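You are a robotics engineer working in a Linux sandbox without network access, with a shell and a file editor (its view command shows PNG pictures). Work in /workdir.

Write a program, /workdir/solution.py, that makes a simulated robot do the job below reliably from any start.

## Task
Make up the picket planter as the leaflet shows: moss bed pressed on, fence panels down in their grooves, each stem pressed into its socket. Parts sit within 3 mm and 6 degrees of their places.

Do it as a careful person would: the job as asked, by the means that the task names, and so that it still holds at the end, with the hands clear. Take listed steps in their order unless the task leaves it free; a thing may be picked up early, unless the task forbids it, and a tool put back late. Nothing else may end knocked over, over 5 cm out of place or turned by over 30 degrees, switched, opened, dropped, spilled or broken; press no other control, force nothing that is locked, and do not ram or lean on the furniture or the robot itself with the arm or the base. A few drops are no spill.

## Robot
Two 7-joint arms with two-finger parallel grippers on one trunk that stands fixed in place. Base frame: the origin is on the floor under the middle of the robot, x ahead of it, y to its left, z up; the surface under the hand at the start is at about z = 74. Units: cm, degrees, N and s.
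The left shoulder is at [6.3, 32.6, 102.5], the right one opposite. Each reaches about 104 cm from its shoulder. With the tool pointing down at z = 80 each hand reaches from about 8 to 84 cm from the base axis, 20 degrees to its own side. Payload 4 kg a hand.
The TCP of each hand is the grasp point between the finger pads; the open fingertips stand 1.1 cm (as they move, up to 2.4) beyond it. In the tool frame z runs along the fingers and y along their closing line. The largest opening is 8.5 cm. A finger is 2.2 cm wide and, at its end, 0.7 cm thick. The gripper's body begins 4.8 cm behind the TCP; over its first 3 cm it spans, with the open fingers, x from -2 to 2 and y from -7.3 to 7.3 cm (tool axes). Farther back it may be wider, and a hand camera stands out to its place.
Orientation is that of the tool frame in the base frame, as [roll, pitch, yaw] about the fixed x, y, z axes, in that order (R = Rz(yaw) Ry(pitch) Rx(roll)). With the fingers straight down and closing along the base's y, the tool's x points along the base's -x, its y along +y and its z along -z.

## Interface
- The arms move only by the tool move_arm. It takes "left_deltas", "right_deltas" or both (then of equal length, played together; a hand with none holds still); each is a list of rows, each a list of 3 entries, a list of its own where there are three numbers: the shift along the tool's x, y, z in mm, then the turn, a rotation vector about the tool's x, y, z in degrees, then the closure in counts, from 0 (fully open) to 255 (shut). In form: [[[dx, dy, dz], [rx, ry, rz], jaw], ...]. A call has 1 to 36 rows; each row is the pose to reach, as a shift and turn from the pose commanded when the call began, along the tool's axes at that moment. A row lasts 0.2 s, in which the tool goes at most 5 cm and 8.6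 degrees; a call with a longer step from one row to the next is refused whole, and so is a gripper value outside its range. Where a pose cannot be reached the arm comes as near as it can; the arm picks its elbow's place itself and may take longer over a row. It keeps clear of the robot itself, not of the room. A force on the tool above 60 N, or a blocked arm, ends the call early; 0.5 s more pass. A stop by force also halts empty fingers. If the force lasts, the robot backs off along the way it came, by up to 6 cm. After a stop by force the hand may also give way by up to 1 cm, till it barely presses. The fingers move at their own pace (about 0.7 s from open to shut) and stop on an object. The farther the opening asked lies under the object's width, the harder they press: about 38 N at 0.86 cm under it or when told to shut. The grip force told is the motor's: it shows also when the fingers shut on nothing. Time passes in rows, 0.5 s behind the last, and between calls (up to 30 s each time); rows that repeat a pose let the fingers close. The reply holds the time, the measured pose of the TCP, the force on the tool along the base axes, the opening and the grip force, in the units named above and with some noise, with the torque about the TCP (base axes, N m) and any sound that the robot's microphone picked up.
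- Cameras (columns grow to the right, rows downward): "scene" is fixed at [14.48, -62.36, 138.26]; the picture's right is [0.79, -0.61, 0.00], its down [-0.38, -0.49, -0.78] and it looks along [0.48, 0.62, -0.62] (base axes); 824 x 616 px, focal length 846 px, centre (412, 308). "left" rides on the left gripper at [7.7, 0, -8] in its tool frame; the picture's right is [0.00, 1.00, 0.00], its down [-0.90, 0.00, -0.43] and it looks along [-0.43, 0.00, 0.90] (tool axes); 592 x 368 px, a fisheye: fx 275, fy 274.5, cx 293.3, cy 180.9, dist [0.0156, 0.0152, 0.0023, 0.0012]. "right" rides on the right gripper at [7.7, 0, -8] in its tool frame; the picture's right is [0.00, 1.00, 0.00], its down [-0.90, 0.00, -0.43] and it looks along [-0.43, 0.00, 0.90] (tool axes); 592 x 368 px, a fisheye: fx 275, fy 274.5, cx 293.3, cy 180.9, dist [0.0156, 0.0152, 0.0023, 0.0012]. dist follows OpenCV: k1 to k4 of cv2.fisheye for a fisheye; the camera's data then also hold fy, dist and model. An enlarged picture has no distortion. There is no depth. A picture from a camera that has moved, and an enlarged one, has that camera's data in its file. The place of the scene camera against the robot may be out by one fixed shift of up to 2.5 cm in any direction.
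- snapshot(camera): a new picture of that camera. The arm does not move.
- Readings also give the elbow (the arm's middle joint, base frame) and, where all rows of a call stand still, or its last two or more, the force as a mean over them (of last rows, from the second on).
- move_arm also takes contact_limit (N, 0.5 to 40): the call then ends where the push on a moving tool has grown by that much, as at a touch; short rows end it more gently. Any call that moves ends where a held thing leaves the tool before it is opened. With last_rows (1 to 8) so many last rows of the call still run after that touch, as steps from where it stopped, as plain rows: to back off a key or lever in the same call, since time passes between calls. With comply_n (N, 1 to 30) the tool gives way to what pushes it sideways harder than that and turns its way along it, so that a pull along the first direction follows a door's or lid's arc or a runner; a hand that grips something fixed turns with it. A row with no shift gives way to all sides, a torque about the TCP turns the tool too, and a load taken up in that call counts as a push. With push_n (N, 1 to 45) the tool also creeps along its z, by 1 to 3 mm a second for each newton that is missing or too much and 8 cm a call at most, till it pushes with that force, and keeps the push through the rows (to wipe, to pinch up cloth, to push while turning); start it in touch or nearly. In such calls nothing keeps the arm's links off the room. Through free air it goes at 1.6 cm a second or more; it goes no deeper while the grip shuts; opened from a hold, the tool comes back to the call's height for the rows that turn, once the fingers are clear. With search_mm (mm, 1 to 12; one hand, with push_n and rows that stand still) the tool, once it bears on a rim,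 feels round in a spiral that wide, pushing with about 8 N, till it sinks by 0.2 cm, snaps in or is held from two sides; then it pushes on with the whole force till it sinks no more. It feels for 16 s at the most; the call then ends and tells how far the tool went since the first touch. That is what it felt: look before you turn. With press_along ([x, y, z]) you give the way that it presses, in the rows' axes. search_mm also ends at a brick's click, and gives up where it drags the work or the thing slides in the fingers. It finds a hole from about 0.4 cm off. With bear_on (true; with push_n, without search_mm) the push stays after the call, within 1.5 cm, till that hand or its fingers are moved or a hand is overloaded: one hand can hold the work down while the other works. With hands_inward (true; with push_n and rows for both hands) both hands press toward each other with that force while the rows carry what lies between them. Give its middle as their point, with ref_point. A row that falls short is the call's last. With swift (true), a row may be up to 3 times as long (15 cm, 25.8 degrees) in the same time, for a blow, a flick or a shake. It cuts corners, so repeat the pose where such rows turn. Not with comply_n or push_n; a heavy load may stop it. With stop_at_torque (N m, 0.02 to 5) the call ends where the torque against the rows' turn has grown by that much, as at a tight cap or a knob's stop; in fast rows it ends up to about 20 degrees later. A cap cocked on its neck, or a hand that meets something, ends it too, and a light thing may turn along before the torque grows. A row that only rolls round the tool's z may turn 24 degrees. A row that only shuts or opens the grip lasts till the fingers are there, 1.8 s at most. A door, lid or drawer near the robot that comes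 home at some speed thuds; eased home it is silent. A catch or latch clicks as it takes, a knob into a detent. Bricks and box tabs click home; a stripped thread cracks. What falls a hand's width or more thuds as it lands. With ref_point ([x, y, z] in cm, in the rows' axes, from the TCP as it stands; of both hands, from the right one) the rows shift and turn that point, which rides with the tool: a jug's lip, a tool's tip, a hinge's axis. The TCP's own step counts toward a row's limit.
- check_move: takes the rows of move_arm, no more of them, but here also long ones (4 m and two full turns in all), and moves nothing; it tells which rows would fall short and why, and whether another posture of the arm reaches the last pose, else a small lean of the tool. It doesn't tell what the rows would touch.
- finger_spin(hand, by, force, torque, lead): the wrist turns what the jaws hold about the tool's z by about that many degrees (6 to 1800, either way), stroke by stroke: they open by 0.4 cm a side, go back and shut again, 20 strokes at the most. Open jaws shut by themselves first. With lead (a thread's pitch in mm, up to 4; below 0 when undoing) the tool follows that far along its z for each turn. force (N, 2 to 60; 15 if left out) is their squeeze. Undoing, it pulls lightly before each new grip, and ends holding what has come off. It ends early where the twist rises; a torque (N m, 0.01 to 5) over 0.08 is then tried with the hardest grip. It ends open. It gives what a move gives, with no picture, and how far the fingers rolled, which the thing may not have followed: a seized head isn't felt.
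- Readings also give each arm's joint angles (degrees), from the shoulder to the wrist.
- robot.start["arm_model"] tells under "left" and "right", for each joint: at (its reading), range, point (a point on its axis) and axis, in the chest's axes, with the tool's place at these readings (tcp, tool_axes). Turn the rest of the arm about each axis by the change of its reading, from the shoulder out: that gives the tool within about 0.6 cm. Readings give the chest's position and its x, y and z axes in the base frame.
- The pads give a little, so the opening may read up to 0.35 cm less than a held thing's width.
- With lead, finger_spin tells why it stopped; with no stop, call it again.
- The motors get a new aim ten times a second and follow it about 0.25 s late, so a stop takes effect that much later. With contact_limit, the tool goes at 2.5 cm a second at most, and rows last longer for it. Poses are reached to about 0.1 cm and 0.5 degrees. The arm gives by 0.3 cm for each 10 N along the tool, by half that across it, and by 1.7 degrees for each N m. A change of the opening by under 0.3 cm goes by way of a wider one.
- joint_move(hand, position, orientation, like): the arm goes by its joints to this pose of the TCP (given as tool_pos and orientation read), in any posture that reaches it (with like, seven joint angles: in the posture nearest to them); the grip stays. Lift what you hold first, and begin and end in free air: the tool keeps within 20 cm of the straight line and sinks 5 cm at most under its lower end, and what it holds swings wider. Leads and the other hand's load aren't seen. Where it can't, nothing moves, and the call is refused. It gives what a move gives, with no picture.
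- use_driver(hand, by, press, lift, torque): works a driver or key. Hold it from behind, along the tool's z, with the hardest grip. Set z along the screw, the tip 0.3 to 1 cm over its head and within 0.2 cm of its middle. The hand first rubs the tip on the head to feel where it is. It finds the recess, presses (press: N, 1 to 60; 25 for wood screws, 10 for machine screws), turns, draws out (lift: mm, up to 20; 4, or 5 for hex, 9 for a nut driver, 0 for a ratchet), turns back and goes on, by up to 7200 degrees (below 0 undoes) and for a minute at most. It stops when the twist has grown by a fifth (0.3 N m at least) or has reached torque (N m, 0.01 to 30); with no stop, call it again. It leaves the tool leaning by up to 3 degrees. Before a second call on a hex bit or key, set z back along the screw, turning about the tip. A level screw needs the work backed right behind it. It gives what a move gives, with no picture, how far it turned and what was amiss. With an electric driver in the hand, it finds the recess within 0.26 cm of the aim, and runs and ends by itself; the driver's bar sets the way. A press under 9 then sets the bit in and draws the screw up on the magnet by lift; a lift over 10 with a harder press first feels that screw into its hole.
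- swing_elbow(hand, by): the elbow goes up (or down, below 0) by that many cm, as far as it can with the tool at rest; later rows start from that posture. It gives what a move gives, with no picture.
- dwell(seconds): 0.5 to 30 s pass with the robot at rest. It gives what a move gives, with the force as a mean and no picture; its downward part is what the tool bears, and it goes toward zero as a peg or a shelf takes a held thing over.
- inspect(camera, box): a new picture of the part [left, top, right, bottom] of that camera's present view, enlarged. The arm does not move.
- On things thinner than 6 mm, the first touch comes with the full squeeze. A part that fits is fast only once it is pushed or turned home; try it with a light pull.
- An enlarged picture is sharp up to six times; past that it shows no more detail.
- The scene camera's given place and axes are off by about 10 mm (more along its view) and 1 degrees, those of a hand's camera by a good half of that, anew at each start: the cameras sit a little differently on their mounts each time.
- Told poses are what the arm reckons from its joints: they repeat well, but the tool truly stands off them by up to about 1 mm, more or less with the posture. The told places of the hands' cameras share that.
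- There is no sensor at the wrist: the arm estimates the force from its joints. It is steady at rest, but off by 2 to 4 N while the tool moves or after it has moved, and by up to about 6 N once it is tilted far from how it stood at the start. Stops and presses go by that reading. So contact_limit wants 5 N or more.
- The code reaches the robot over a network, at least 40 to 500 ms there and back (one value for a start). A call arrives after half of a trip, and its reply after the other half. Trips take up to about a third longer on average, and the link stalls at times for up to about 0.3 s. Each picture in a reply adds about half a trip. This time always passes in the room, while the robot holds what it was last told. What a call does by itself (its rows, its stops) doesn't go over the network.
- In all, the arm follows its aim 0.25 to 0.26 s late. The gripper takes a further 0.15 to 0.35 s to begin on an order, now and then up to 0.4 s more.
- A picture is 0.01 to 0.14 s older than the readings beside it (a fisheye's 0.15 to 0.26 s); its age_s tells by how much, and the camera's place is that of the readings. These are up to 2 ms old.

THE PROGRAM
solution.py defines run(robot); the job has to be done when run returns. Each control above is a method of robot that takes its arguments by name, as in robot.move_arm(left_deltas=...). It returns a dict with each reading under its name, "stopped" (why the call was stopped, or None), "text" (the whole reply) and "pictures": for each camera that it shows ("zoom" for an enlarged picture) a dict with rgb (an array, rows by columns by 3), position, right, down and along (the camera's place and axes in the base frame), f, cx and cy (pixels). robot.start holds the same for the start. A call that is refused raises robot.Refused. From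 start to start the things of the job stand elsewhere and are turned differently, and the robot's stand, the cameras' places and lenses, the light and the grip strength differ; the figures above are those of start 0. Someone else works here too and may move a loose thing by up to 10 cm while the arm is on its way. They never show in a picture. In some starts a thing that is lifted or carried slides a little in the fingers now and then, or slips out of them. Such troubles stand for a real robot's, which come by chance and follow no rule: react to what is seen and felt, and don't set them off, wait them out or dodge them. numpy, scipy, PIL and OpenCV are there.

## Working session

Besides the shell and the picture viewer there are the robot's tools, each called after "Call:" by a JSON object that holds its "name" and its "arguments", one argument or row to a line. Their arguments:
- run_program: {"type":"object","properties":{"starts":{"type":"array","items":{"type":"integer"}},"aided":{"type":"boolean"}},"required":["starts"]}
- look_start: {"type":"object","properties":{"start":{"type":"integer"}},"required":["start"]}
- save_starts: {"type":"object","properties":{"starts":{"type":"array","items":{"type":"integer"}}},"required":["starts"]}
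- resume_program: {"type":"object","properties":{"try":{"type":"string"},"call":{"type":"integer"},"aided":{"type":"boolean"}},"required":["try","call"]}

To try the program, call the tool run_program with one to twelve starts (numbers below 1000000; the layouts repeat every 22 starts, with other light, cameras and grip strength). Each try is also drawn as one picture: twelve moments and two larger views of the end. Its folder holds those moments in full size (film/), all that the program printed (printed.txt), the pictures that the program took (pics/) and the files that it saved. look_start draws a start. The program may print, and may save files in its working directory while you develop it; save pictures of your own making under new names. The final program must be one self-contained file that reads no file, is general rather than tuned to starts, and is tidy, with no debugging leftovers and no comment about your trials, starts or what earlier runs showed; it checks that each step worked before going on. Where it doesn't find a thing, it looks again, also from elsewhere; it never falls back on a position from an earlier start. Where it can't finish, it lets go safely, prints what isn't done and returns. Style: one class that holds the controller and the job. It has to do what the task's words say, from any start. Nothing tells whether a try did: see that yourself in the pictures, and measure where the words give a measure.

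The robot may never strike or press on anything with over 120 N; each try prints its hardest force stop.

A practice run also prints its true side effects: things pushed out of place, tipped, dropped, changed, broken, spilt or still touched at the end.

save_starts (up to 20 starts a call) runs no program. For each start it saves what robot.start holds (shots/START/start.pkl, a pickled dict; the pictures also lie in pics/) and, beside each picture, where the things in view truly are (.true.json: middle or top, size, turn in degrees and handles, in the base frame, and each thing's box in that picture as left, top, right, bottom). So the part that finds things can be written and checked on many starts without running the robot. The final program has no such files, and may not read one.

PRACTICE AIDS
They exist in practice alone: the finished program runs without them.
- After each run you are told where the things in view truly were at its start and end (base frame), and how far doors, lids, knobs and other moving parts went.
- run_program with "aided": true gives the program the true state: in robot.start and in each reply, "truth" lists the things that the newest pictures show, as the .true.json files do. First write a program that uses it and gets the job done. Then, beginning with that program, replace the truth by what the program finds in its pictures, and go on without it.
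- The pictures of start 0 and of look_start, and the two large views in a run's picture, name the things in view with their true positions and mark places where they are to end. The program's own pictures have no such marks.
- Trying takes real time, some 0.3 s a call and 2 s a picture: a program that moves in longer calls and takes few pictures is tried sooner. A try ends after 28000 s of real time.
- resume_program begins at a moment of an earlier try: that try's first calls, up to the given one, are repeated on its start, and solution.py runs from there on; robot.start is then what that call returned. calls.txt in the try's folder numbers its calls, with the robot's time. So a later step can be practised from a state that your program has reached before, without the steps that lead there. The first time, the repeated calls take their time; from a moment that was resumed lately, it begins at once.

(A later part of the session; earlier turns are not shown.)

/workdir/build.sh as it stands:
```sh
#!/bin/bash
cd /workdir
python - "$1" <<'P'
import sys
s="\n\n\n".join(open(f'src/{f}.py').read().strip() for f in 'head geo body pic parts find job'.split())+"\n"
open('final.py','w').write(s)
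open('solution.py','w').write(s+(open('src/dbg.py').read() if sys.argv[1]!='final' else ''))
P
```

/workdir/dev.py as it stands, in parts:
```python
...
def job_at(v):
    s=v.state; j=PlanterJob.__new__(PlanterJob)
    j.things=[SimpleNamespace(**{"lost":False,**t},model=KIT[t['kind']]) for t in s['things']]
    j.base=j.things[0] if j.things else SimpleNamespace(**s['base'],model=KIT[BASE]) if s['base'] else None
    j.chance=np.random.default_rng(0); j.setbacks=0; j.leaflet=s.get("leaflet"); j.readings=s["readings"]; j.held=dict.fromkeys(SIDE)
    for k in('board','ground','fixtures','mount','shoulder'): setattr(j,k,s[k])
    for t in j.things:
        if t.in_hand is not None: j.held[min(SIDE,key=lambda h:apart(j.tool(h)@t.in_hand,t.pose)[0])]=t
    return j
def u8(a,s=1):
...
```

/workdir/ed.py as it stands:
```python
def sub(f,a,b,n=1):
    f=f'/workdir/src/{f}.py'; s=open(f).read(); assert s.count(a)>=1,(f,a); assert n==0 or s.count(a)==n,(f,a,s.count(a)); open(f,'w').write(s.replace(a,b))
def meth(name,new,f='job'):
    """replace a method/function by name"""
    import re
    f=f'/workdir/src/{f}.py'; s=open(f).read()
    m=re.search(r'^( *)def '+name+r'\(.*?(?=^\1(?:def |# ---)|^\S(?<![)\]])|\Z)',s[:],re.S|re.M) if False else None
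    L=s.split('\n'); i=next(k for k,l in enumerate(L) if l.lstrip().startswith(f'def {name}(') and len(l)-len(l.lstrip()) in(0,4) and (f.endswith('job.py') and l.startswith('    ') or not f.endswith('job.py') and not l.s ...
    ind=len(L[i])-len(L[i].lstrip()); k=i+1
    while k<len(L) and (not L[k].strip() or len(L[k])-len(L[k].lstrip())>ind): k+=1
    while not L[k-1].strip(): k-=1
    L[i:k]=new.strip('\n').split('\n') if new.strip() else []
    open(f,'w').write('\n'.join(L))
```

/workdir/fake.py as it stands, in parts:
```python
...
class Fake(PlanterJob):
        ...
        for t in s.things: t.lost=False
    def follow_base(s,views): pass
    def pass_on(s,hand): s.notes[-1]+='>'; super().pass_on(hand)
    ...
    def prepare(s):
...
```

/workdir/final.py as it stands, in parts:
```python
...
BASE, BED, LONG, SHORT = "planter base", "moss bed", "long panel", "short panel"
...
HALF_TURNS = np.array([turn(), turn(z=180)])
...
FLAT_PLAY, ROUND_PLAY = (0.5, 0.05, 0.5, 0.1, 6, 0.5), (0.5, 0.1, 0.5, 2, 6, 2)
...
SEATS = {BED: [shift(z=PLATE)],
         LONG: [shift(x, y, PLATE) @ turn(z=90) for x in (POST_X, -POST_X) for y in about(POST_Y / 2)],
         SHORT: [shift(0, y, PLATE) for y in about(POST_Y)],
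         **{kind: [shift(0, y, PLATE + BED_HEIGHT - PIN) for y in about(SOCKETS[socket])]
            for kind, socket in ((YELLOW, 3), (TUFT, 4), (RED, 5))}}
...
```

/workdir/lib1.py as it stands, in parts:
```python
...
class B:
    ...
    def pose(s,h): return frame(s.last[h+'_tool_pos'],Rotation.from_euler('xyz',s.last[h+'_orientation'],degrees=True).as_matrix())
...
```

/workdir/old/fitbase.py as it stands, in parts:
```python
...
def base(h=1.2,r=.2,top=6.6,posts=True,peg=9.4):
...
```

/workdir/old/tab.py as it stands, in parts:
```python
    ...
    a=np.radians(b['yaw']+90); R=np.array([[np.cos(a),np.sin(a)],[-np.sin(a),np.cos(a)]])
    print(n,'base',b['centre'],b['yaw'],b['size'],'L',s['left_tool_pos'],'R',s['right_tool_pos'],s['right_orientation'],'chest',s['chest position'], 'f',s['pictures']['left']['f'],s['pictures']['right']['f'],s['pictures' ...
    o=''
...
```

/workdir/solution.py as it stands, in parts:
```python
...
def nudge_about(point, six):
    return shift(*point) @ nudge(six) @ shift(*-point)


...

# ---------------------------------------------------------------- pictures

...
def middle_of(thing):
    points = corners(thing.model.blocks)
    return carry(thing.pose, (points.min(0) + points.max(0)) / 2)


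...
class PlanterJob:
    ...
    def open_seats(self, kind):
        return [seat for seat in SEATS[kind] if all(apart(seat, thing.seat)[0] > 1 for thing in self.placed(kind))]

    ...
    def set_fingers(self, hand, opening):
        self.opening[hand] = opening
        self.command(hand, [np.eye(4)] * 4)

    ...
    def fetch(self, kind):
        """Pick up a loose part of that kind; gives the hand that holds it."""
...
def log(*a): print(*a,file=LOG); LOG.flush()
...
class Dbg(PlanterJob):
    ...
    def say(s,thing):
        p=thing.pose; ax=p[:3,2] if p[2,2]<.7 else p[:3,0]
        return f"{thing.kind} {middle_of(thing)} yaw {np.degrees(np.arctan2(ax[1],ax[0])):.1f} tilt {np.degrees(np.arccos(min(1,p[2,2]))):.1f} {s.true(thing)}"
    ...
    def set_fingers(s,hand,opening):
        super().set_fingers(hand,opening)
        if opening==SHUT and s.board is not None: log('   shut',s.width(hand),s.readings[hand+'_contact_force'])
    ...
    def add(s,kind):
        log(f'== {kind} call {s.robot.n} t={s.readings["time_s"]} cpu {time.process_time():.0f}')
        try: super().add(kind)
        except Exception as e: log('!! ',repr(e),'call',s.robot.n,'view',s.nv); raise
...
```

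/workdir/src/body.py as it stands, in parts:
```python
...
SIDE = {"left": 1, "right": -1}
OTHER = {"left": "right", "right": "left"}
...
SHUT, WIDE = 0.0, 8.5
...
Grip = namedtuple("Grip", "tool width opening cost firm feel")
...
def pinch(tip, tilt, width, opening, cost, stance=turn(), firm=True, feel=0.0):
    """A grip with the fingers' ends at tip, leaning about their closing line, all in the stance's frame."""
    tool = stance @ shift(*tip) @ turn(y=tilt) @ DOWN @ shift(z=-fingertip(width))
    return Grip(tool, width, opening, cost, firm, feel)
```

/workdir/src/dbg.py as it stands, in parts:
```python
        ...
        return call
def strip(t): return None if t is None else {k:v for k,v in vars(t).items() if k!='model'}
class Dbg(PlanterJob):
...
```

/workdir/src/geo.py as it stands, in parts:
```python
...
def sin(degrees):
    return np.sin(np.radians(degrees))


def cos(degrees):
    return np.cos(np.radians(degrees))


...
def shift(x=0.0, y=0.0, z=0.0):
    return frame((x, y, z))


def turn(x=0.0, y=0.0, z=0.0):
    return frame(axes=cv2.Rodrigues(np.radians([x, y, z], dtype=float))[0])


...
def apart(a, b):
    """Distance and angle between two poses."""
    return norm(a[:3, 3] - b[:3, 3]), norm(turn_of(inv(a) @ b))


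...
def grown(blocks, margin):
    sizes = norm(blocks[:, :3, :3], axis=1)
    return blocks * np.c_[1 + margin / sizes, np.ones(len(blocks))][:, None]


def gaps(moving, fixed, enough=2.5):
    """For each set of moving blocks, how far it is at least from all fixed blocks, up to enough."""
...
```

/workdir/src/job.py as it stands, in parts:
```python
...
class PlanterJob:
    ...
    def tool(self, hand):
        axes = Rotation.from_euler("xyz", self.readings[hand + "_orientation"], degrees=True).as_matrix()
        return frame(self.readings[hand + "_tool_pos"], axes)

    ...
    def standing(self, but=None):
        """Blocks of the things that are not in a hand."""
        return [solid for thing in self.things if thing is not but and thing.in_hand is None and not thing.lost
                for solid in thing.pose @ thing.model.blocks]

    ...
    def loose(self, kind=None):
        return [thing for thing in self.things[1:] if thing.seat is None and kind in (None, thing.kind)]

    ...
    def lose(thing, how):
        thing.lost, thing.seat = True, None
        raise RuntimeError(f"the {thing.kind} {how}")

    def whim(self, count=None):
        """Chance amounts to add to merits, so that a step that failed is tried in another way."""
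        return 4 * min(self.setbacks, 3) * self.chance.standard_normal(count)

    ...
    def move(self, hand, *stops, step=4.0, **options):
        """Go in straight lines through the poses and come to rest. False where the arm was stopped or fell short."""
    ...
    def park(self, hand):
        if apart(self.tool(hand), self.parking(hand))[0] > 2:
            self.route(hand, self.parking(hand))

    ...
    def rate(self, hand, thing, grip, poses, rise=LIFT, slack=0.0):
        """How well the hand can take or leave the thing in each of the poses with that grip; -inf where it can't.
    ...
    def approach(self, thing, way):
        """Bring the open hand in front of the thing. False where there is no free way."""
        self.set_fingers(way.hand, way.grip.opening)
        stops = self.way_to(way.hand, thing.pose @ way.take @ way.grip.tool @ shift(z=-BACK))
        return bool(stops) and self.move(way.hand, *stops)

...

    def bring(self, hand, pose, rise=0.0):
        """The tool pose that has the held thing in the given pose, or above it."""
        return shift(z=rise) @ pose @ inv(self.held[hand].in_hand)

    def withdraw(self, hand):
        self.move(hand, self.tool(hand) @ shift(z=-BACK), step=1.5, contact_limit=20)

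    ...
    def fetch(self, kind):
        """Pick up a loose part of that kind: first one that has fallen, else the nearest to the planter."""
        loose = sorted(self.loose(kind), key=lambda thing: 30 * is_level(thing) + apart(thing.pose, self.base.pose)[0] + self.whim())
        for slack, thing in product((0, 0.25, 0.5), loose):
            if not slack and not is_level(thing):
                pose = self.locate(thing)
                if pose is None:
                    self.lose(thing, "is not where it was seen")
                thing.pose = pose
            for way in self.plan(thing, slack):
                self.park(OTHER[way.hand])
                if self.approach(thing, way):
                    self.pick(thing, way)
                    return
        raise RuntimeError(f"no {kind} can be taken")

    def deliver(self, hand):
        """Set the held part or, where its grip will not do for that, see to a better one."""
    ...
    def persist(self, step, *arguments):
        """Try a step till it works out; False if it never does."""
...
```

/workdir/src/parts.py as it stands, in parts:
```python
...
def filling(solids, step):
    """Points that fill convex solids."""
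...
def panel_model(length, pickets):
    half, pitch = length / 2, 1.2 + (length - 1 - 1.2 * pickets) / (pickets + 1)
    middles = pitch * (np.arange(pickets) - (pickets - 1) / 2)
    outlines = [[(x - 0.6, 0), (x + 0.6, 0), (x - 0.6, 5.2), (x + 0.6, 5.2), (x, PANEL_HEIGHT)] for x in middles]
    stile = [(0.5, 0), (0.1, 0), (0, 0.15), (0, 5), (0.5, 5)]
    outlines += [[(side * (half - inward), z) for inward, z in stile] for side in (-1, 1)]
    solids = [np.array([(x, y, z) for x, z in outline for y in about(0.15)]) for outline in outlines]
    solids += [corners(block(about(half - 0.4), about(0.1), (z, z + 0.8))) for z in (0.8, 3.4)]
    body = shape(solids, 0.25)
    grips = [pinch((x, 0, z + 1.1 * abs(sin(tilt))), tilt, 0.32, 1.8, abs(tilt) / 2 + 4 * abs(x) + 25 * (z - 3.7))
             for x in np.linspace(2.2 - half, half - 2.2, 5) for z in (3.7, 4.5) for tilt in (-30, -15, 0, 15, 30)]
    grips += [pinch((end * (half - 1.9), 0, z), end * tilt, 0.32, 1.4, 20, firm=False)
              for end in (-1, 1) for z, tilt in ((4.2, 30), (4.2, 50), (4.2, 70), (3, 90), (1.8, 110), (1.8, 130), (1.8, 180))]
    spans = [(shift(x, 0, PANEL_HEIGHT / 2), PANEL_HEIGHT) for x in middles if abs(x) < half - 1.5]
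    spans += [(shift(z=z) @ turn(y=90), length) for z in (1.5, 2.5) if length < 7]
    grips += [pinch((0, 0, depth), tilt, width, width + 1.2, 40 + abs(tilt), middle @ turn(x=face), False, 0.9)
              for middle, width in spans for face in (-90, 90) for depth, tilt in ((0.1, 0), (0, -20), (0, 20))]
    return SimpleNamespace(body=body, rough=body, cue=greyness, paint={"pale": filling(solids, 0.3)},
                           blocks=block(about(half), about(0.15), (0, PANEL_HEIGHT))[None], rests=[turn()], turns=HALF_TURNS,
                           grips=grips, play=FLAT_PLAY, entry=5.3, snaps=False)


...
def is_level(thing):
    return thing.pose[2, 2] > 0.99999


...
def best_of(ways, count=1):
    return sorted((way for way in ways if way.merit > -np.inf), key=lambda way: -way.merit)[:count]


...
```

```bash
cd /workdir && python - <<'E'
from ed import *
sub('parts','abs(tilt) / 2 + 4 * abs(x) + 25','abs(tilt) / 2 + 12 * abs(x) ** 0.5 + 25')
E
cat > fall.py <<'E'
from fake import *
def fallen(j,th,rng):
    obs=np.array([*j.fixtures,*j.standing(th),*j.ground]); obs=grown(obs,-.02)
    while True:
        P=th.pose@shift(rng.uniform(-1.5,1.5),rng.uniform(-4,4),.16)@turn(z=rng.normal(0,7))
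        g=lambda P:gaps((P@th.model.blocks)[None],obs)[0]
        if g(P)<0: P=shift(z=1.6)@P
        if g(P)<0: continue
        s=rng.choice([-1,1]); a=0
        while a<120 and g(P@turn(x=s*(a+1)))>0: a+=1
        if a>8: return P@turn(x=s*a),a*s
def one(k):
    import io,contextlib
    t=time.time(); j=Fake(k%22); rng=np.random.default_rng(k); kind=LONG if k%4 else SHORT; n=rng.integers(0,4 if kind==LONG else 2)
    with contextlib.redirect_stdout(io.StringIO()):
        j.prepare()
        for kk in SEATS:
            L=sorted(j.loose(kk),key=lambda t:apart(t.pose,j.base.pose)[0])
            if kk==kind: L=L[:n]
            for th,seat in zip(L,SEATS[kk]): th.seat=seat; th.pose=j.base.pose@seat
            if kk==kind: break
        th=min(j.loose(kind),key=lambda t:apart(t.pose,j.base.pose)[0]); p0=th.pose; th.pose,a=fallen(j,th,rng); info=f'{kind[0]}{n} tilt {a} d {(th.pose-p0)[:3,3]}'
        for _ in range(8):
            if th.seat is not None or not j.persist(j.advance): break
    return f"{k} {'ok' if th.seat is not None else 'FAIL'} {info} cpu={time.time()-t:.0f} "+' '.join(j.notes)
if __name__=='__main__':
    from multiprocessing import Pool
    for l in Pool(2).imap(one,range(int(sys.argv[1]),int(sys.argv[2]))): print(l[:200],flush=True)
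E
OMP_NUM_THREADS=1 python fall.py 0 50
```

```text
0 ok s1 tilt 45 d [-1.49  2.86  0.16] cpu=6 sL31> sR173(10,2)
1 ok l1 tilt -23 d [-0.89 -1.9   0.16] cpu=3 lL43(10,0)
2 ok l3 tilt -90 d [-0.6   2.51  0.16] cpu=6 lL30> lR180(9,1)
3 ok l3 tilt -91 d [-0.79  2.41  0.16] cpu=5 lL30> lR158(10,0)
4 ok s1 tilt 39 d [0.11 2.56 0.16] cpu=6 sL-12> sR159(10,2)
5 ok l2 tilt 26 d [ 1.11 -2.18  0.16] cpu=4 lL47(10,0)
6 FAIL l1 tilt -10 d [1.44 2.62 0.16] cpu=26 lL71(10,0) [no long panel can be taken] [no long panel can be taken] [no long panel can be taken] [no long panel can be taken] [no long panel can be taken]
7 ok l3 tilt 30 d [1.19 2.21 0.16] cpu=3 lL71(10,0)
8 ok s1 tilt 24 d [-0.23 -1.95  0.16] cpu=3 sL56(10,2)
9 ok l1 tilt 33 d [ 0.85 -1.48  0.16] cpu=4 lR44(10,1)
10 ok l3 tilt 41 d [-0.88  2.63  0.16] cpu=3 lL71(9,0)
11 FAIL l0 tilt -23 d [0.86 1.36 0.16] cpu=25 lL71(9,0) lL71(9,0) [no long panel can be taken] [no long panel can be taken] [no long panel can be taken] [no long panel can be taken] [no long panel can
12 ok s1 tilt -38 d [ 1.34 -2.49  0.16] cpu=2 sL73(10,2)
13 ok l3 tilt 38 d [1.07 2.49 0.16] cpu=3 lL71(10,0)
14 ok l0 tilt -29 d [ 0.02 -2.17  0.16] cpu=4 lR53> lL180(10,0)
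15 FAIL l3 tilt -98 d [-0.13  3.81  0.16] cpu=13 [no long panel can be taken] [no long panel can be taken] [no long panel can be taken] [no long panel can be taken] [no long panel can be taken] [no lo
16 ok s1 tilt 10 d [-0.95  1.56  0.16] cpu=2 sL74(10,2)
17 ok l2 tilt 13 d [-1.48 -2.57  0.16] cpu=3 lL71(10,0)
18 ok l3 tilt 52 d [0.71 3.26 0.16] cpu=6 lL41(8,1)
19 ok l2 tilt -11 d [ 1.28 -1.81  0.16] cpu=3 lL69(10,1)
20 ok s1 tilt -15 d [0.92 2.51 0.16] cpu=3 sL73(10,2)
21 ok l1 tilt 12 d [ 0.6  -2.23  0.16] cpu=3 lL69(10,0)
22 ok l3 tilt -94 d [-0.12  3.9   0.16] cpu=6 lL30> lR178(9,1)
23 FAIL l0 tilt -16 d [0.37 1.94 0.16] cpu=25 lL71(10,0) lL71(10,0) [no long panel can be taken] [no long panel can be taken] [no long panel can be taken] [no long panel can be taken] [no long panel c
24 ok s0 tilt 15 d [0.96 1.7  0.16] cpu=3 sL58(10,1)
25 ok l2 tilt 15 d [-1.49 -2.46  0.16] cpu=3 lL71(9,0)
26 FAIL l3 tilt -41 d [ 0.16 -2.59  0.16] cpu=14 [no long panel can be taken] [no long panel can be taken] [no long panel can be taken] [no long panel can be taken] [no long panel can be taken] [no lo
27 ok l0 tilt 34 d [1.29 2.32 0.16] cpu=4 lL39(10,1)
28 ok s1 tilt 28 d [1.15 2.13 0.16] cpu=2 sL55(10,2)
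29 ok l3 tilt -28 d [-1.43 -2.09  0.16] cpu=3 lL63(9,0)
30 ok l0 tilt -39 d [-0.54 -2.54  0.16] cpu=10 lL71(9,0) lL71(10,0) lL70(10,0)
31 FAIL l2 tilt -17 d [1.45 1.64 0.16] cpu=19 [no long panel can be taken] [no long panel can be taken] [no long panel can be taken] [no long panel can be taken] [no long panel can be taken] [no long 
32 ok s1 tilt -14 d [-1.38 -2.13  0.16] cpu=2 sL73(10,2)
33 ok l3 tilt -96 d [0.21 3.26 0.16] cpu=6 lL30> lR179(10,1)
34 ok l0 tilt -26 d [ 1.12 -2.06  0.16] cpu=3 lL8(10,1)
35 FAIL l0 tilt -19 d [-1.27  1.6   0.16] cpu=28 lL71(9,0) lL71(10,0) [no long panel can be taken] [no long panel can be taken] [no long panel can be taken] [no long panel can be taken] [no long panel
36 ok s0 tilt -32 d [-0.66 -2.41  0.16] cpu=7 sR12> sL138(10,1)
37 ok l0 tilt 18 d [ 0.6  -2.04  0.16] cpu=4 lL39(9,1)
38 FAIL l0 tilt -19 d [-0.75  1.76  0.16] cpu=27 lL71(9,0) lL71(10,0) [no long panel can be taken] [no long panel can be taken] [no long panel can be taken] [no long panel can be taken] [no long panel
39 ok l3 tilt 32 d [0.24 2.33 0.16] cpu=2 lL71(10,0)
40 ok s1 tilt -35 d [0.31 1.85 0.16] cpu=4 sL73(10,2)
41 ok l2 tilt 42 d [-0.45  2.7   0.16] cpu=4 lL66(10,1)
42 FAIL l0 tilt -15 d [0.55 1.96 0.16] cpu=31 lL71(9,0) lL71(9,0) [no long panel can be taken] [no long panel can be taken] [no long panel can be taken] [no long panel can be taken] [no long panel can
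43 ok l2 tilt -32 d [ 0.26 -2.2   0.16] cpu=6 lL71(9,0) lL71(9,0)
44 ok s1 tilt 36 d [-1.44  2.38  0.16] cpu=4 sL66(10,2)
45 ok l3 tilt 23 d [0.09 2.11 0.16] cpu=3 lL71(9,0)
46 ok l2 tilt 35 d [-1.27 -1.82  0.16] cpu=3 lL35(10,1)
47 ok l0 tilt 13 d [ 0.04 -2.57  0.16] cpu=2 lL40(10,1)
48 ok s0 tilt 15 d [ 0.82 -2.32  0.16] cpu=6 sR68(10,2) sL55(10,2)
49 ok l0 tilt -41 d [-1.31 -2.59  0.16] cpu=12 lL71(10,0) lL61(10,1) lL67(9,0)
```

```bash
cd /workdir && python - <<'E'
from ed import *
sub('parts','''    return SimpleNamespace(body=body, rough=body, cue=greyness, paint={"pale": filling(solids, 0.3)},''','''    shoves = [pinch((0, 0, (1.1 * cos(lean) - 0.55) / abs(sin(lean))), 0, 0, SHUT, 0,
                    shift(half + 2.4, 0, z) @ turn(x=lean) @ turn(z=way))
              for lean in (-90, -70, -50, -30, 30, 50, 70, 90) for z in (1.2, 2.2, 3.2) for way in (-90, 90)]
    return SimpleNamespace(body=body, rough=body, cue=greyness, paint={"pale": filling(solids, 0.3)},''')
sub('parts','grips=grips, play=FLAT_PLAY, entry=5.3','grips=grips, shoves=shoves, play=FLAT_PLAY, entry=5.3')
sub('job','''    def bring(self''','''    def shove(self, thing):
        """Push a panel along by its end, so that it comes clear of the one it leans on. False where there is no room."""
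        stroke = np.array([shift(-x) for x in np.linspace(0, 6, 4)])
        ways = [SimpleNamespace(merit=self.rate(hand, thing, grip, thing.pose @ take @ stroke, slack=0.15).min() + self.whim(),
                                hand=hand, grip=grip, take=take)
                for hand, grip, take in product(SIDE, thing.model.shoves, HALF_TURNS)
                if gaps(thing.pose @ take @ stroke[None, :] @ thing.model.blocks, np.array(self.standing(thing)))[0] > -0.4]
        for way in best_of(ways, 4):
            self.park(OTHER[way.hand])
            if self.approach(thing, way):
                start, end = thing.pose @ way.take @ stroke[[0, -1]] @ way.grip.tool
                if self.move(way.hand, start, step=0.5, contact_limit=10):
                    self.move(way.hand, end, step=0.3, contact_limit=10)
                thing.pose = thing.pose @ way.take @ shift(-max(0, apart(start, self.tool(way.hand))[0] - 1))
                self.move(way.hand, self.tool(way.hand) @ inv(end) @ thing.pose @ way.grip.tool)
                self.withdraw(way.hand)
                return True
        return False

    def bring(self''')
sub('job','''                self.move(way.hand, self.tool(way.hand) @ inv(end) @ thing.pose @ way.grip.tool)
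''','''                self.move(way.hand, thing.pose @ way.grip.tool)
''')
sub('job','''                thing.pose = thing.pose @ way.take @ shift(-max(0, apart(start, self.tool(way.hand))[0] - 1))
                self.move(way.hand, thing.pose @ way.grip.tool)
''','''                    thing.pose = thing.pose @ way.take @ shift(-max(0, apart(start, self.tool(way.hand))[0] - 1))
                    self.move(way.hand, thing.pose @ way.grip.tool)
''')
sub('job','''        raise RuntimeError(f"no {kind} can be taken")''','''        if not any(self.shove(thing) for thing in loose if kind in PANELS and not is_level(thing)):
            raise RuntimeError(f"no {kind} can be taken")''')
s=open('fake.py').read()
s=s.replace("    def follow_base(","    def shove(s,t):\n        r=super().shove(t); s.notes.append(f'shove{int(r)}'); return r\n    def follow_base(")
open('fake.py','w').write(s)
s=open('fall.py').read()
s=s.replace("range(int(sys.argv[1]),int(sys.argv[2]))","eval(sys.argv[1])").replace("if a>8:","if 8<a<93:")
open('fall.py','w').write(s)
E
OMP_NUM_THREADS=1 python fall.py "[6,11,23,26,31,35,38,42]"
```

```text
6 ok l1 tilt -10 d [1.44 2.62 0.16] cpu=11 lL71(10,0) shove1 lL28(10,1)
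11 ok l0 tilt -23 d [0.86 1.36 0.16] cpu=15 lL71(9,0) lL71(9,0) shove1 lL40(10,1)
23 ok l0 tilt -16 d [0.37 1.94 0.16] cpu=18 lL71(10,0) lL71(10,0) shove1 lL44(8,1)
26 ok l3 tilt -41 d [ 0.16 -2.59  0.16] cpu=22 shove1 shove1 shove1 shove1 lL-2> lR171(10,1)
31 ok l2 tilt -17 d [1.45 1.64 0.16] cpu=7 shove1 lL50(10,1)
35 ok l0 tilt -19 d [-1.27  1.6   0.16] cpu=20 lL71(9,0) lL71(10,0) shove1 lL40(10,1)
38 ok l0 tilt -19 d [-0.75  1.76  0.16] cpu=19 lL71(9,0) lL71(10,0) shove1 lL41(10,1)
42 ok l0 tilt -15 d [0.55 1.96 0.16] cpu=20 lL71(9,0) lL71(9,0) shove1 lL44(10,1)
```

```bash
cd /workdir && cat > src/drop.py <<'E'


class Drop(Dbg):
    def __init__(s,robot):
        super().__init__(robot); s.rng=np.random.default_rng(int(abs(sum(robot.start['left_tool_pos']))*100+robot.start['pictures']['left']['rgb'].sum()%1000))
    def drop(s,hand,how):
        th=s.held[hand]; th.dropped=True; log('  DROP',how,s.say(th),'call',s.robot.n)
        s.held[hand]=None; th.in_hand=None; s.set_fingers(hand,th.grip.opening+.5); s.lose(th,'was dropped for practice')
    def due(s,th): return th is not None and th.kind in DROPS and not getattr(th,'dropped',False)
    def pick(s,thing,w):
        super().pick(thing,w); r=s.rng
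        if s.due(s.held[w.hand]) and r.random()<PLOW:
            c=middle_of(thing); s.move(w.hand,nudge_about(c,(r.normal(0,.5),r.choice([-1,1])*r.uniform(.3,1.3),r.uniform(-1,1),r.normal(0,4),r.normal(0,4),r.normal(0,6)))@s.tool(w.hand),contact_limit=8); s.drop(w.hand,'low')
    def line_up(s,hand,seat):
        if s.due(s.held[hand]): s.drop(hand,'hover')
        return super().line_up(hand,seat)
    def shove(s,t):
        r=super().shove(t); log('  shove',r,s.say(t),'call',s.robot.n); return r
    def advance(s):
        if not any(s.open_seats(k) for k in ONLY): s.checked=True; return
        o=s.open_seats; kind=next(k for k in SEATS if k in ONLY and o(k))
        log(f'== {kind} call {s.robot.n} t={s.readings["time_s"]} cpu {time.process_time():.0f}')
        try:
            if not any(s.held.values()): s.fetch(kind)
            for hand in [h for h in SIDE if s.held[h]]: s.deliver(hand)
        except Exception as e: log('!! ',repr(e),'call',s.robot.n,'view',s.nv); raise
Dbg=Drop
E
cat > drop.sh <<'E'
#!/bin/bash
cd /workdir; ./build.sh; echo "$1" >> solution.py; cat src/drop.py >> solution.py
E
chmod +x drop.sh; ./drop.sh "ONLY=(LONG,SHORT); DROPS=(LONG,SHORT); PLOW=.85"; python -c "import solution"; rm -f log.txt
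```

```text
(no output)
```

Call:
{"name": "run_program", "arguments": {
  "starts": [48,51,64],
  "aided": true
}}

```text
start 48: the program crashed; ended at 173 s after 85 calls; force stops 0; side effects: none; picture: runs/017_start48/film.png
truly, at the start (base frame, cm): long fence panel middle [53.0, 35.5, 78.1], turned 0.0 degrees; long fence panel middle [53.0, 31.3, 78.1], turned 0.0 degrees; long fence panel middle [53.0, 27.1, 78.1], turned 0.0 degrees; long fence panel middle [53.0, 22.9, 78.1], turned 0.0 degrees; short fence panel middle [53.0, 18.7, 78.1], turned 0.0 degrees; short fence panel middle [53.0, 14.5, 78.1], turned 0.0 degrees; moss bed middle [70.7, -4.6, 76.9], turned 92.0 degrees; red tulip middle [58.0, -29.5, 81.7], turned -90.0 degrees; grass tuft middle [68.4, -39.7, 76.3], turned -106.0 degrees; yellow tulip middle [58.0, -36.0, 82.3], turned -90.0 degrees; yellow tulip middle [47.5, -42.5, 82.3], turned -90.0 degrees; grass tuft middle [60.3, -24.9, 76.3], turned -125.0 degrees; red tulip middle [47.5, -36.0, 81.7], turned -90.0 degrees; planter base middle [52.0, -5.0, 79.0], turned -90.0 degrees; planter kit board middle [56.0, -5.0, 75.4], turned -90.0 degrees; planter leaflet middle [90.3, 2.1, 87.3], turned -75.0 degrees
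truly, at the end (base frame, cm): long fence panel middle [53.0, 35.5, 78.1], turned 0.0 degrees; long fence panel middle [53.0, 31.3, 78.1], turned 0.0 degrees; long fence panel middle [53.0, 27.1, 78.1], turned 0.0 degrees; long fence panel middle [51.7, 22.6, 76.8], turned 1.0 degrees; short fence panel middle [53.0, 18.7, 78.1], turned 0.0 degrees; short fence panel middle [53.0, 14.5, 78.1], turned 0.0 degrees; moss bed middle [70.7, -4.6, 76.9], turned 92.0 degrees; red tulip middle [58.0, -29.5, 81.7], turned -90.0 degrees; grass tuft middle [68.4, -39.7, 76.3], turned -106.0 degrees; yellow tulip middle [58.0, -36.0, 82.3], turned -90.0 degrees; yellow tulip middle [47.5, -42.5, 82.3], turned -90.0 degrees; grass tuft middle [60.3, -24.9, 76.3], turned -125.0 degrees; red tulip middle [47.5, -36.0, 81.7], turned -90.0 degrees; planter base middle [52.0, -5.0, 79.0], turned -90.0 degrees; planter kit board middle [56.0, -5.0, 75.4], turned -90.0 degrees
Setback: the long panel was dropped for practice.
Traceback (most recent call last):
  File "solution.py", line 1615, in run
    try: j.run()
         ~~~~~^^
  File "solution.py", line 1526, in run
    going = going and not self.checked and self.persist(self.advance)
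                                           ~~~~~~~~~~~~^^^^^^^^^^^^^^
  File "solution.py", line 1516, in persist
    self.recover()
    ~~~~~~~~~~~~^^
  File "solution.py", line 1609, in recover
    try: super().recover()
         ~~~~~~~~~~~~~~~^^
  File "solution.py", line 1507, in recover
    views = self.survey((3 * cos(130 * self.setbacks), 5 * sin(130 * self.setbacks)))
  File "solution.py", line 1008, in survey
    views.append(self.look(hand))
                 ~~~~~~~~~^^^^^^
  File "solution.py", line 1575, in look
    pickle.dump(d,open(f'views/{s.nv:03d}.pkl','wb')); return v
    ~~~~~~~~~~~^^^^^^^^^^^^^^^^^^^^^^^^^^^^^^^^^^^^^^
_pickle.PicklingError: Can't pickle <class '<run_path>.Grip'>: import of module '<run_path>' failed

start 51: the program crashed; ended at 197 s after 83 calls; force stops 0; side effects: none; picture: runs/017_start51/film.png
truly, at the start (base frame, cm): long fence panel middle [43.0, 25.5, 78.1], turned 0.0 degrees; long fence panel middle [43.0, 21.3, 78.1], turned 0.0 degrees; long fence panel middle [43.0, 17.1, 78.1], turned 0.0 degrees; long fence panel middle [43.0, 12.9, 78.1], turned 0.0 degrees; short fence panel middle [43.0, 8.7, 78.1], turned 0.0 degrees; short fence panel middle [43.0, 4.5, 78.1], turned 0.0 degrees; moss bed middle [57.7, -7.0, 76.9], turned 64.0 degrees; red tulip middle [48.0, -39.5, 81.7], turned -90.0 degrees; grass tuft middle [57.0, -41.9, 76.3], turned -165.0 degrees; yellow tulip middle [48.0, -46.0, 82.3], turned -90.0 degrees; yellow tulip middle [37.5, -52.5, 82.3], turned -90.0 degrees; grass tuft middle [33.4, -10.0, 76.3], turned -20.0 degrees; red tulip middle [37.5, -46.0, 81.7], turned -90.0 degrees; planter base middle [42.0, -15.0, 79.0], turned -90.0 degrees; planter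 kit board middle [46.0, -15.0, 75.4], turned -90.0 degrees
truly, at the end (base frame, cm): long fence panel middle [43.0, 25.5, 78.1], turned 0.0 degrees; long fence panel middle [43.0, 21.3, 78.1], turned 0.0 degrees; long fence panel middle [43.0, 17.1, 78.1], turned 0.0 degrees; long fence panel middle [43.0, 12.9, 78.1], turned 0.0 degrees; short fence panel middle [43.0, 8.7, 78.1], turned 0.0 degrees; short fence panel middle [43.0, 4.5, 78.1], turned 0.0 degrees; moss bed middle [57.7, -7.0, 76.9], turned 64.0 degrees; red tulip middle [48.0, -39.5, 81.7], turned -90.0 degrees; grass tuft middle [57.0, -41.9, 76.3], turned -165.0 degrees; yellow tulip middle [48.0, -46.0, 82.3], turned -90.0 degrees; yellow tulip middle [37.5, -52.5, 82.3], turned -90.0 degrees; grass tuft middle [33.4, -10.0, 76.3], turned -20.0 degrees; red tulip middle [37.5, -46.0, 81.7], turned -90.0 degrees; planter base middle [42.0, -15.0, 79.0], turned -90.0 degrees; planter kit board middle [46.0, -15.0, 75.4], turned -90.0 degrees
Setback: the long panel slipped out of the fingers.
Traceback (most recent call last):
  File "solution.py", line 1615, in run
    try: j.run()
         ~~~~~^^
  File "solution.py", line 1526, in run
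    going = going and not self.checked and self.persist(self.advance)
                                           ~~~~~~~~~~~~^^^^^^^^^^^^^^
  File "solution.py", line 1516, in persist
    self.recover()
    ~~~~~~~~~~~~^^
  File "solution.py", line 1609, in recover
    try: super().recover()
         ~~~~~~~~~~~~~~~^^
  File "solution.py", line 1507, in recover
    views = self.survey((3 * cos(130 * self.setbacks), 5 * sin(130 * self.setbacks)))
  File "solution.py", line 1008, in survey
    views.append(self.look(hand))
                 ~~~~~~~~~^^^^^^
  File "solution.py", line 1575, in look
    pickle.dump(d,open(f'views/{s.nv:03d}.pkl','wb')); return v
    ~~~~~~~~~~~^^^^^^^^^^^^^^^^^^^^^^^^^^^^^^^^^^^^^^
_pickle.PicklingError: Can't pickle <class '<run_path>.Grip'>: import of module '<run_path>' failed

start 64: the program crashed; ended at 177 s after 84 calls; force stops 0; side effects: none; picture: runs/017_start64/film.png
truly, at the start (base frame, cm): long fence panel middle [48.0, 30.5, 78.1], turned 0.0 degrees; long fence panel middle [48.0, 26.3, 78.1], turned 0.0 degrees; long fence panel middle [48.0, 22.1, 78.1], turned 0.0 degrees; long fence panel middle [48.0, 17.9, 78.1], turned 0.0 degrees; short fence panel middle [48.0, 13.7, 78.1], turned 0.0 degrees; short fence panel middle [48.0, 9.5, 78.1], turned 0.0 degrees; moss bed middle [62.5, -30.0, 76.9], turned 74.0 degrees; red tulip middle [53.0, -34.5, 81.7], turned -90.0 degrees; grass tuft middle [57.2, -54.5, 76.0], turned 164.0 degrees; yellow tulip middle [53.0, -41.0, 82.3], turned -90.0 degrees; yellow tulip middle [42.5, -47.5, 82.3], turned -90.0 degrees; grass tuft middle [35.2, -36.2, 76.0], turned 28.0 degrees; red tulip middle [42.5, -41.0, 81.7], turned -90.0 degrees; planter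 base middle [47.0, -10.0, 79.0], turned -90.0 degrees; planter kit board middle [51.0, -10.0, 75.4], turned -90.0 degrees
truly, at the end (base frame, cm): long fence panel middle [48.0, 30.5, 78.1], turned 0.0 degrees; long fence panel middle [48.0, 26.3, 78.1], turned 0.0 degrees; long fence panel middle [48.0, 22.1, 78.1], turned 0.0 degrees; long fence panel middle [48.0, 17.8, 78.1], turned 0.0 degrees; short fence panel middle [48.0, 13.7, 78.1], turned 0.0 degrees; short fence panel middle [48.0, 9.5, 78.1], turned 0.0 degrees; moss bed middle [62.5, -30.0, 76.9], turned 74.0 degrees; red tulip middle [53.0, -34.5, 81.7], turned -90.0 degrees; grass tuft middle [57.2, -54.5, 76.0], turned 164.0 degrees; yellow tulip middle [53.0, -41.0, 82.3], turned -90.0 degrees; yellow tulip middle [42.5, -47.5, 82.3], turned -90.0 degrees; grass tuft middle [35.2, -36.2, 76.0], turned 28.0 degrees; red tulip middle [42.5, -41.0, 81.7], turned -90.0 degrees; planter base middle [47.0, -10.0, 79.0], turned -90.0 degrees; planter kit board middle [51.0, -10.0, 75.4], turned -90.0 degrees
Setback: the long panel slipped out of the fingers.
Traceback (most recent call last):
  File "solution.py", line 1615, in run
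    try: j.run()
         ~~~~~^^
  File "solution.py", line 1526, in run
    going = going and not self.checked and self.persist(self.advance)
                                           ~~~~~~~~~~~~^^^^^^^^^^^^^^
  File "solution.py", line 1516, in persist
    self.recover()
    ~~~~~~~~~~~~^^
  File "solution.py", line 1609, in recover
    try: super().recover()
         ~~~~~~~~~~~~~~~^^
  File "solution.py", line 1507, in recover
    views = self.survey((3 * cos(130 * self.setbacks), 5 * sin(130 * self.setbacks)))
  File "solution.py", line 1008, in survey
    views.append(self.look(hand))
                 ~~~~~~~~~^^^^^^
  File "solution.py", line 1575, in look
    pickle.dump(d,open(f'views/{s.nv:03d}.pkl','wb')); return v
    ~~~~~~~~~~~^^^^^^^^^^^^^^^^^^^^^^^^^^^^^^^^^^^^^^
_pickle.PicklingError: Can't pickle <class '<run_path>.Grip'>: import of module '<run_path>' failed
```

```bash
cd /workdir && python - <<'E'
s=open('src/dbg.py').read()
s=s.replace("{k:v for k,v in vars(t).items() if k!='model'}","{k:(v._asdict() if k=='grip' and v else v) for k,v in vars(t).items() if k!='model'}")
open('src/dbg.py','w').write(s)
s=open('dev.py').read()
s=s.replace("    for t in j.things:\n","    for t in j.things:\n        if t.grip is not None: t.grip=Grip(**{'feel':0,**(t.grip if isinstance(t.grip,dict) else vars(t.grip))})\n")
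open('dev.py','w').write(s)
E
./drop.sh "ONLY=(LONG,SHORT); DROPS=(LONG,SHORT); PLOW=.85"; rm -rf runs/017*
```

```text
(no output)
```

Call:
{"name": "run_program", "arguments": {
  "starts": [48,51,64],
  "aided": true
}}

```text
start 48: the program ran to its end; ended at 796 s after 429 calls; force stops 0; side effects: none; picture: runs/018_start48/film.png
truly, at the start (base frame, cm): long fence panel middle [53.0, 35.5, 78.1], turned 0.0 degrees; long fence panel middle [53.0, 31.3, 78.1], turned 0.0 degrees; long fence panel middle [53.0, 27.1, 78.1], turned 0.0 degrees; long fence panel middle [53.0, 22.9, 78.1], turned 0.0 degrees; short fence panel middle [53.0, 18.7, 78.1], turned 0.0 degrees; short fence panel middle [53.0, 14.5, 78.1], turned 0.0 degrees; moss bed middle [70.7, -4.6, 76.9], turned 92.0 degrees; red tulip middle [58.0, -29.5, 81.7], turned -90.0 degrees; grass tuft middle [68.4, -39.7, 76.3], turned -106.0 degrees; yellow tulip middle [58.0, -36.0, 82.3], turned -90.0 degrees; yellow tulip middle [47.5, -42.5, 82.3], turned -90.0 degrees; grass tuft middle [60.3, -24.9, 76.3], turned -125.0 degrees; red tulip middle [47.5, -36.0, 81.7], turned -90.0 degrees; planter base middle [52.0, -5.0, 79.0], turned -90.0 degrees; planter kit board middle [56.0, -5.0, 75.4], turned -90.0 degrees; planter leaflet middle [90.3, 2.1, 87.3], turned -75.0 degrees
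truly, at the end (base frame, cm): long fence panel middle [53.0, 35.5, 78.1], turned 0.0 degrees; long fence panel middle [53.0, 31.5, 78.1], turned 0.0 degrees; long fence panel middle [53.4, 29.8, 77.6], turned 0.0 degrees; long fence panel middle [55.6, -12.6, 79.7], turned -90.0 degrees; short fence panel middle [53.0, 18.5, 78.1], turned 0.0 degrees; short fence panel middle [53.0, 14.5, 78.1], turned 0.0 degrees; moss bed middle [70.7, -4.6, 76.9], turned 92.0 degrees; red tulip middle [58.0, -29.5, 81.7], turned -90.0 degrees; grass tuft middle [68.4, -39.7, 76.3], turned -106.0 degrees; yellow tulip middle [58.0, -36.0, 82.3], turned -90.0 degrees; yellow tulip middle [47.5, -42.5, 82.3], turned -90.0 degrees; grass tuft middle [60.3, -24.9, 76.3], turned -125.0 degrees; red tulip middle [47.5, -36.0, 81.7], turned -90.0 degrees
Setback: the long panel was dropped for practice.
Setback: the long panel was dropped for practice.
Setback: the long panel is not where it was seen.
Setback: the long panel is not where it was seen.
Setback: the long panel is not where it was seen.
Setback: the long panel is not where it was seen.
Setback: the long panel is not where it was seen.
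Not done: 1 x moss bed, 3 x long panel, 2 x short panel, 2 x yellow tulip, 2 x grass tuft, 2 x red tulip

start 51: the program ran to its end; ended at 768 s after 348 calls; force stops 0; side effects: none; picture: runs/018_start51/film.png
truly, at the start (base frame, cm): long fence panel middle [43.0, 25.5, 78.1], turned 0.0 degrees; long fence panel middle [43.0, 21.3, 78.1], turned 0.0 degrees; long fence panel middle [43.0, 17.1, 78.1], turned 0.0 degrees; long fence panel middle [43.0, 12.9, 78.1], turned 0.0 degrees; short fence panel middle [43.0, 8.7, 78.1], turned 0.0 degrees; short fence panel middle [43.0, 4.5, 78.1], turned 0.0 degrees; moss bed middle [57.7, -7.0, 76.9], turned 64.0 degrees; red tulip middle [48.0, -39.5, 81.7], turned -90.0 degrees; grass tuft middle [57.0, -41.9, 76.3], turned -165.0 degrees; yellow tulip middle [48.0, -46.0, 82.3], turned -90.0 degrees; yellow tulip middle [37.5, -52.5, 82.3], turned -90.0 degrees; grass tuft middle [33.4, -10.0, 76.3], turned -20.0 degrees; red tulip middle [37.5, -46.0, 81.7], turned -90.0 degrees; planter base middle [42.0, -15.0, 79.0], turned -90.0 degrees; planter kit board middle [46.0, -15.0, 75.4], turned -90.0 degrees
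truly, at the end (base frame, cm): long fence panel middle [43.0, 25.5, 78.1], turned 0.0 degrees; long fence panel middle [43.0, 21.3, 78.1], turned 0.0 degrees; long fence panel middle [43.0, 17.1, 78.1], turned 0.0 degrees; long fence panel middle [43.6, 12.5, 76.8], turned -2.0 degrees; short fence panel middle [43.0, 8.7, 78.1], turned 0.0 degrees; short fence panel middle [43.0, 4.5, 78.1], turned 0.0 degrees; moss bed middle [57.7, -7.0, 76.9], turned 64.0 degrees; red tulip middle [48.0, -39.5, 81.7], turned -90.0 degrees; grass tuft middle [57.0, -41.9, 76.3], turned -165.0 degrees; yellow tulip middle [48.0, -46.0, 82.3], turned -90.0 degrees; yellow tulip middle [37.5, -52.5, 82.3], turned -90.0 degrees; grass tuft middle [33.4, -10.0, 76.3], turned -20.0 degrees; red tulip middle [37.5, -46.0, 81.7], turned -90.0 degrees
Setback: the long panel slipped out of the fingers.
Setback: the long panel was dropped for practice.
Setback: the long panel is not where it was seen.
Setback: the long panel is not where it was seen.
Setback: the long panel is not where it was seen.
Setback: the long panel is not where it was seen.
Not done: 1 x moss bed, 4 x long panel, 2 x short panel, 2 x yellow tulip, 2 x grass tuft, 2 x red tulip

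start 64: the program ran to its end; ended at 1197 s after 579 calls; force stops 0; side effects: none; picture: runs/018_start64/film.png
truly, at the start (base frame, cm): long fence panel middle [48.0, 30.5, 78.1], turned 0.0 degrees; long fence panel middle [48.0, 26.3, 78.1], turned 0.0 degrees; long fence panel middle [48.0, 22.1, 78.1], turned 0.0 degrees; long fence panel middle [48.0, 17.9, 78.1], turned 0.0 degrees; short fence panel middle [48.0, 13.7, 78.1], turned 0.0 degrees; short fence panel middle [48.0, 9.5, 78.1], turned 0.0 degrees; moss bed middle [62.5, -30.0, 76.9], turned 74.0 degrees; red tulip middle [53.0, -34.5, 81.7], turned -90.0 degrees; grass tuft middle [57.2, -54.5, 76.0], turned 164.0 degrees; yellow tulip middle [53.0, -41.0, 82.3], turned -90.0 degrees; yellow tulip middle [42.5, -47.5, 82.3], turned -90.0 degrees; grass tuft middle [35.2, -36.2, 76.0], turned 28.0 degrees; red tulip middle [42.5, -41.0, 81.7], turned -90.0 degrees; planter base middle [47.0, -10.0, 79.0], turned -90.0 degrees; planter kit board middle [51.0, -10.0, 75.4], turned -90.0 degrees
truly, at the end (base frame, cm): long fence panel middle [48.0, 30.7, 78.1], turned 0.0 degrees; long fence panel middle [49.3, 28.4, 78.4], turned -1.0 degrees; long fence panel middle [50.6, -29.3, 75.4], turned -179.0 degrees; long fence panel middle [50.6, -17.5, 79.7], turned -90.0 degrees; short fence panel middle [48.0, 13.7, 78.1], turned 0.0 degrees; short fence panel middle [48.0, 9.5, 78.1], turned 0.0 degrees; moss bed middle [62.5, -30.0, 76.9], turned 74.0 degrees; red tulip middle [53.0, -34.6, 81.7], turned -89.0 degrees; grass tuft middle [57.2, -54.5, 76.0], turned 164.0 degrees; yellow tulip middle [53.0, -41.0, 82.3], turned -90.0 degrees; yellow tulip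 middle [42.5, -47.5, 82.3], turned -90.0 degrees; grass tuft middle [35.2, -36.2, 76.0], turned 28.0 degrees; red tulip middle [42.5, -41.0, 81.7], turned -90.0 degrees
Setback: the long panel was dropped for practice.
Setback: the long panel was dropped for practice.
Setback: the long panel was dropped for practice.
Setback: the long panel is not where it was seen.
Setback: the left hand has no free way.
Setback: the long panel did not go home.
Setback: the long panel did not go home.
Setback: the long panel is not where it was seen.
Setback: the long panel is not where it was seen.
Setback: the long panel is not where it was seen.
Not done: 1 x moss bed, 4 x long panel, 2 x short panel, 2 x yellow tulip, 2 x grass tuft, 2 x red tulip
```

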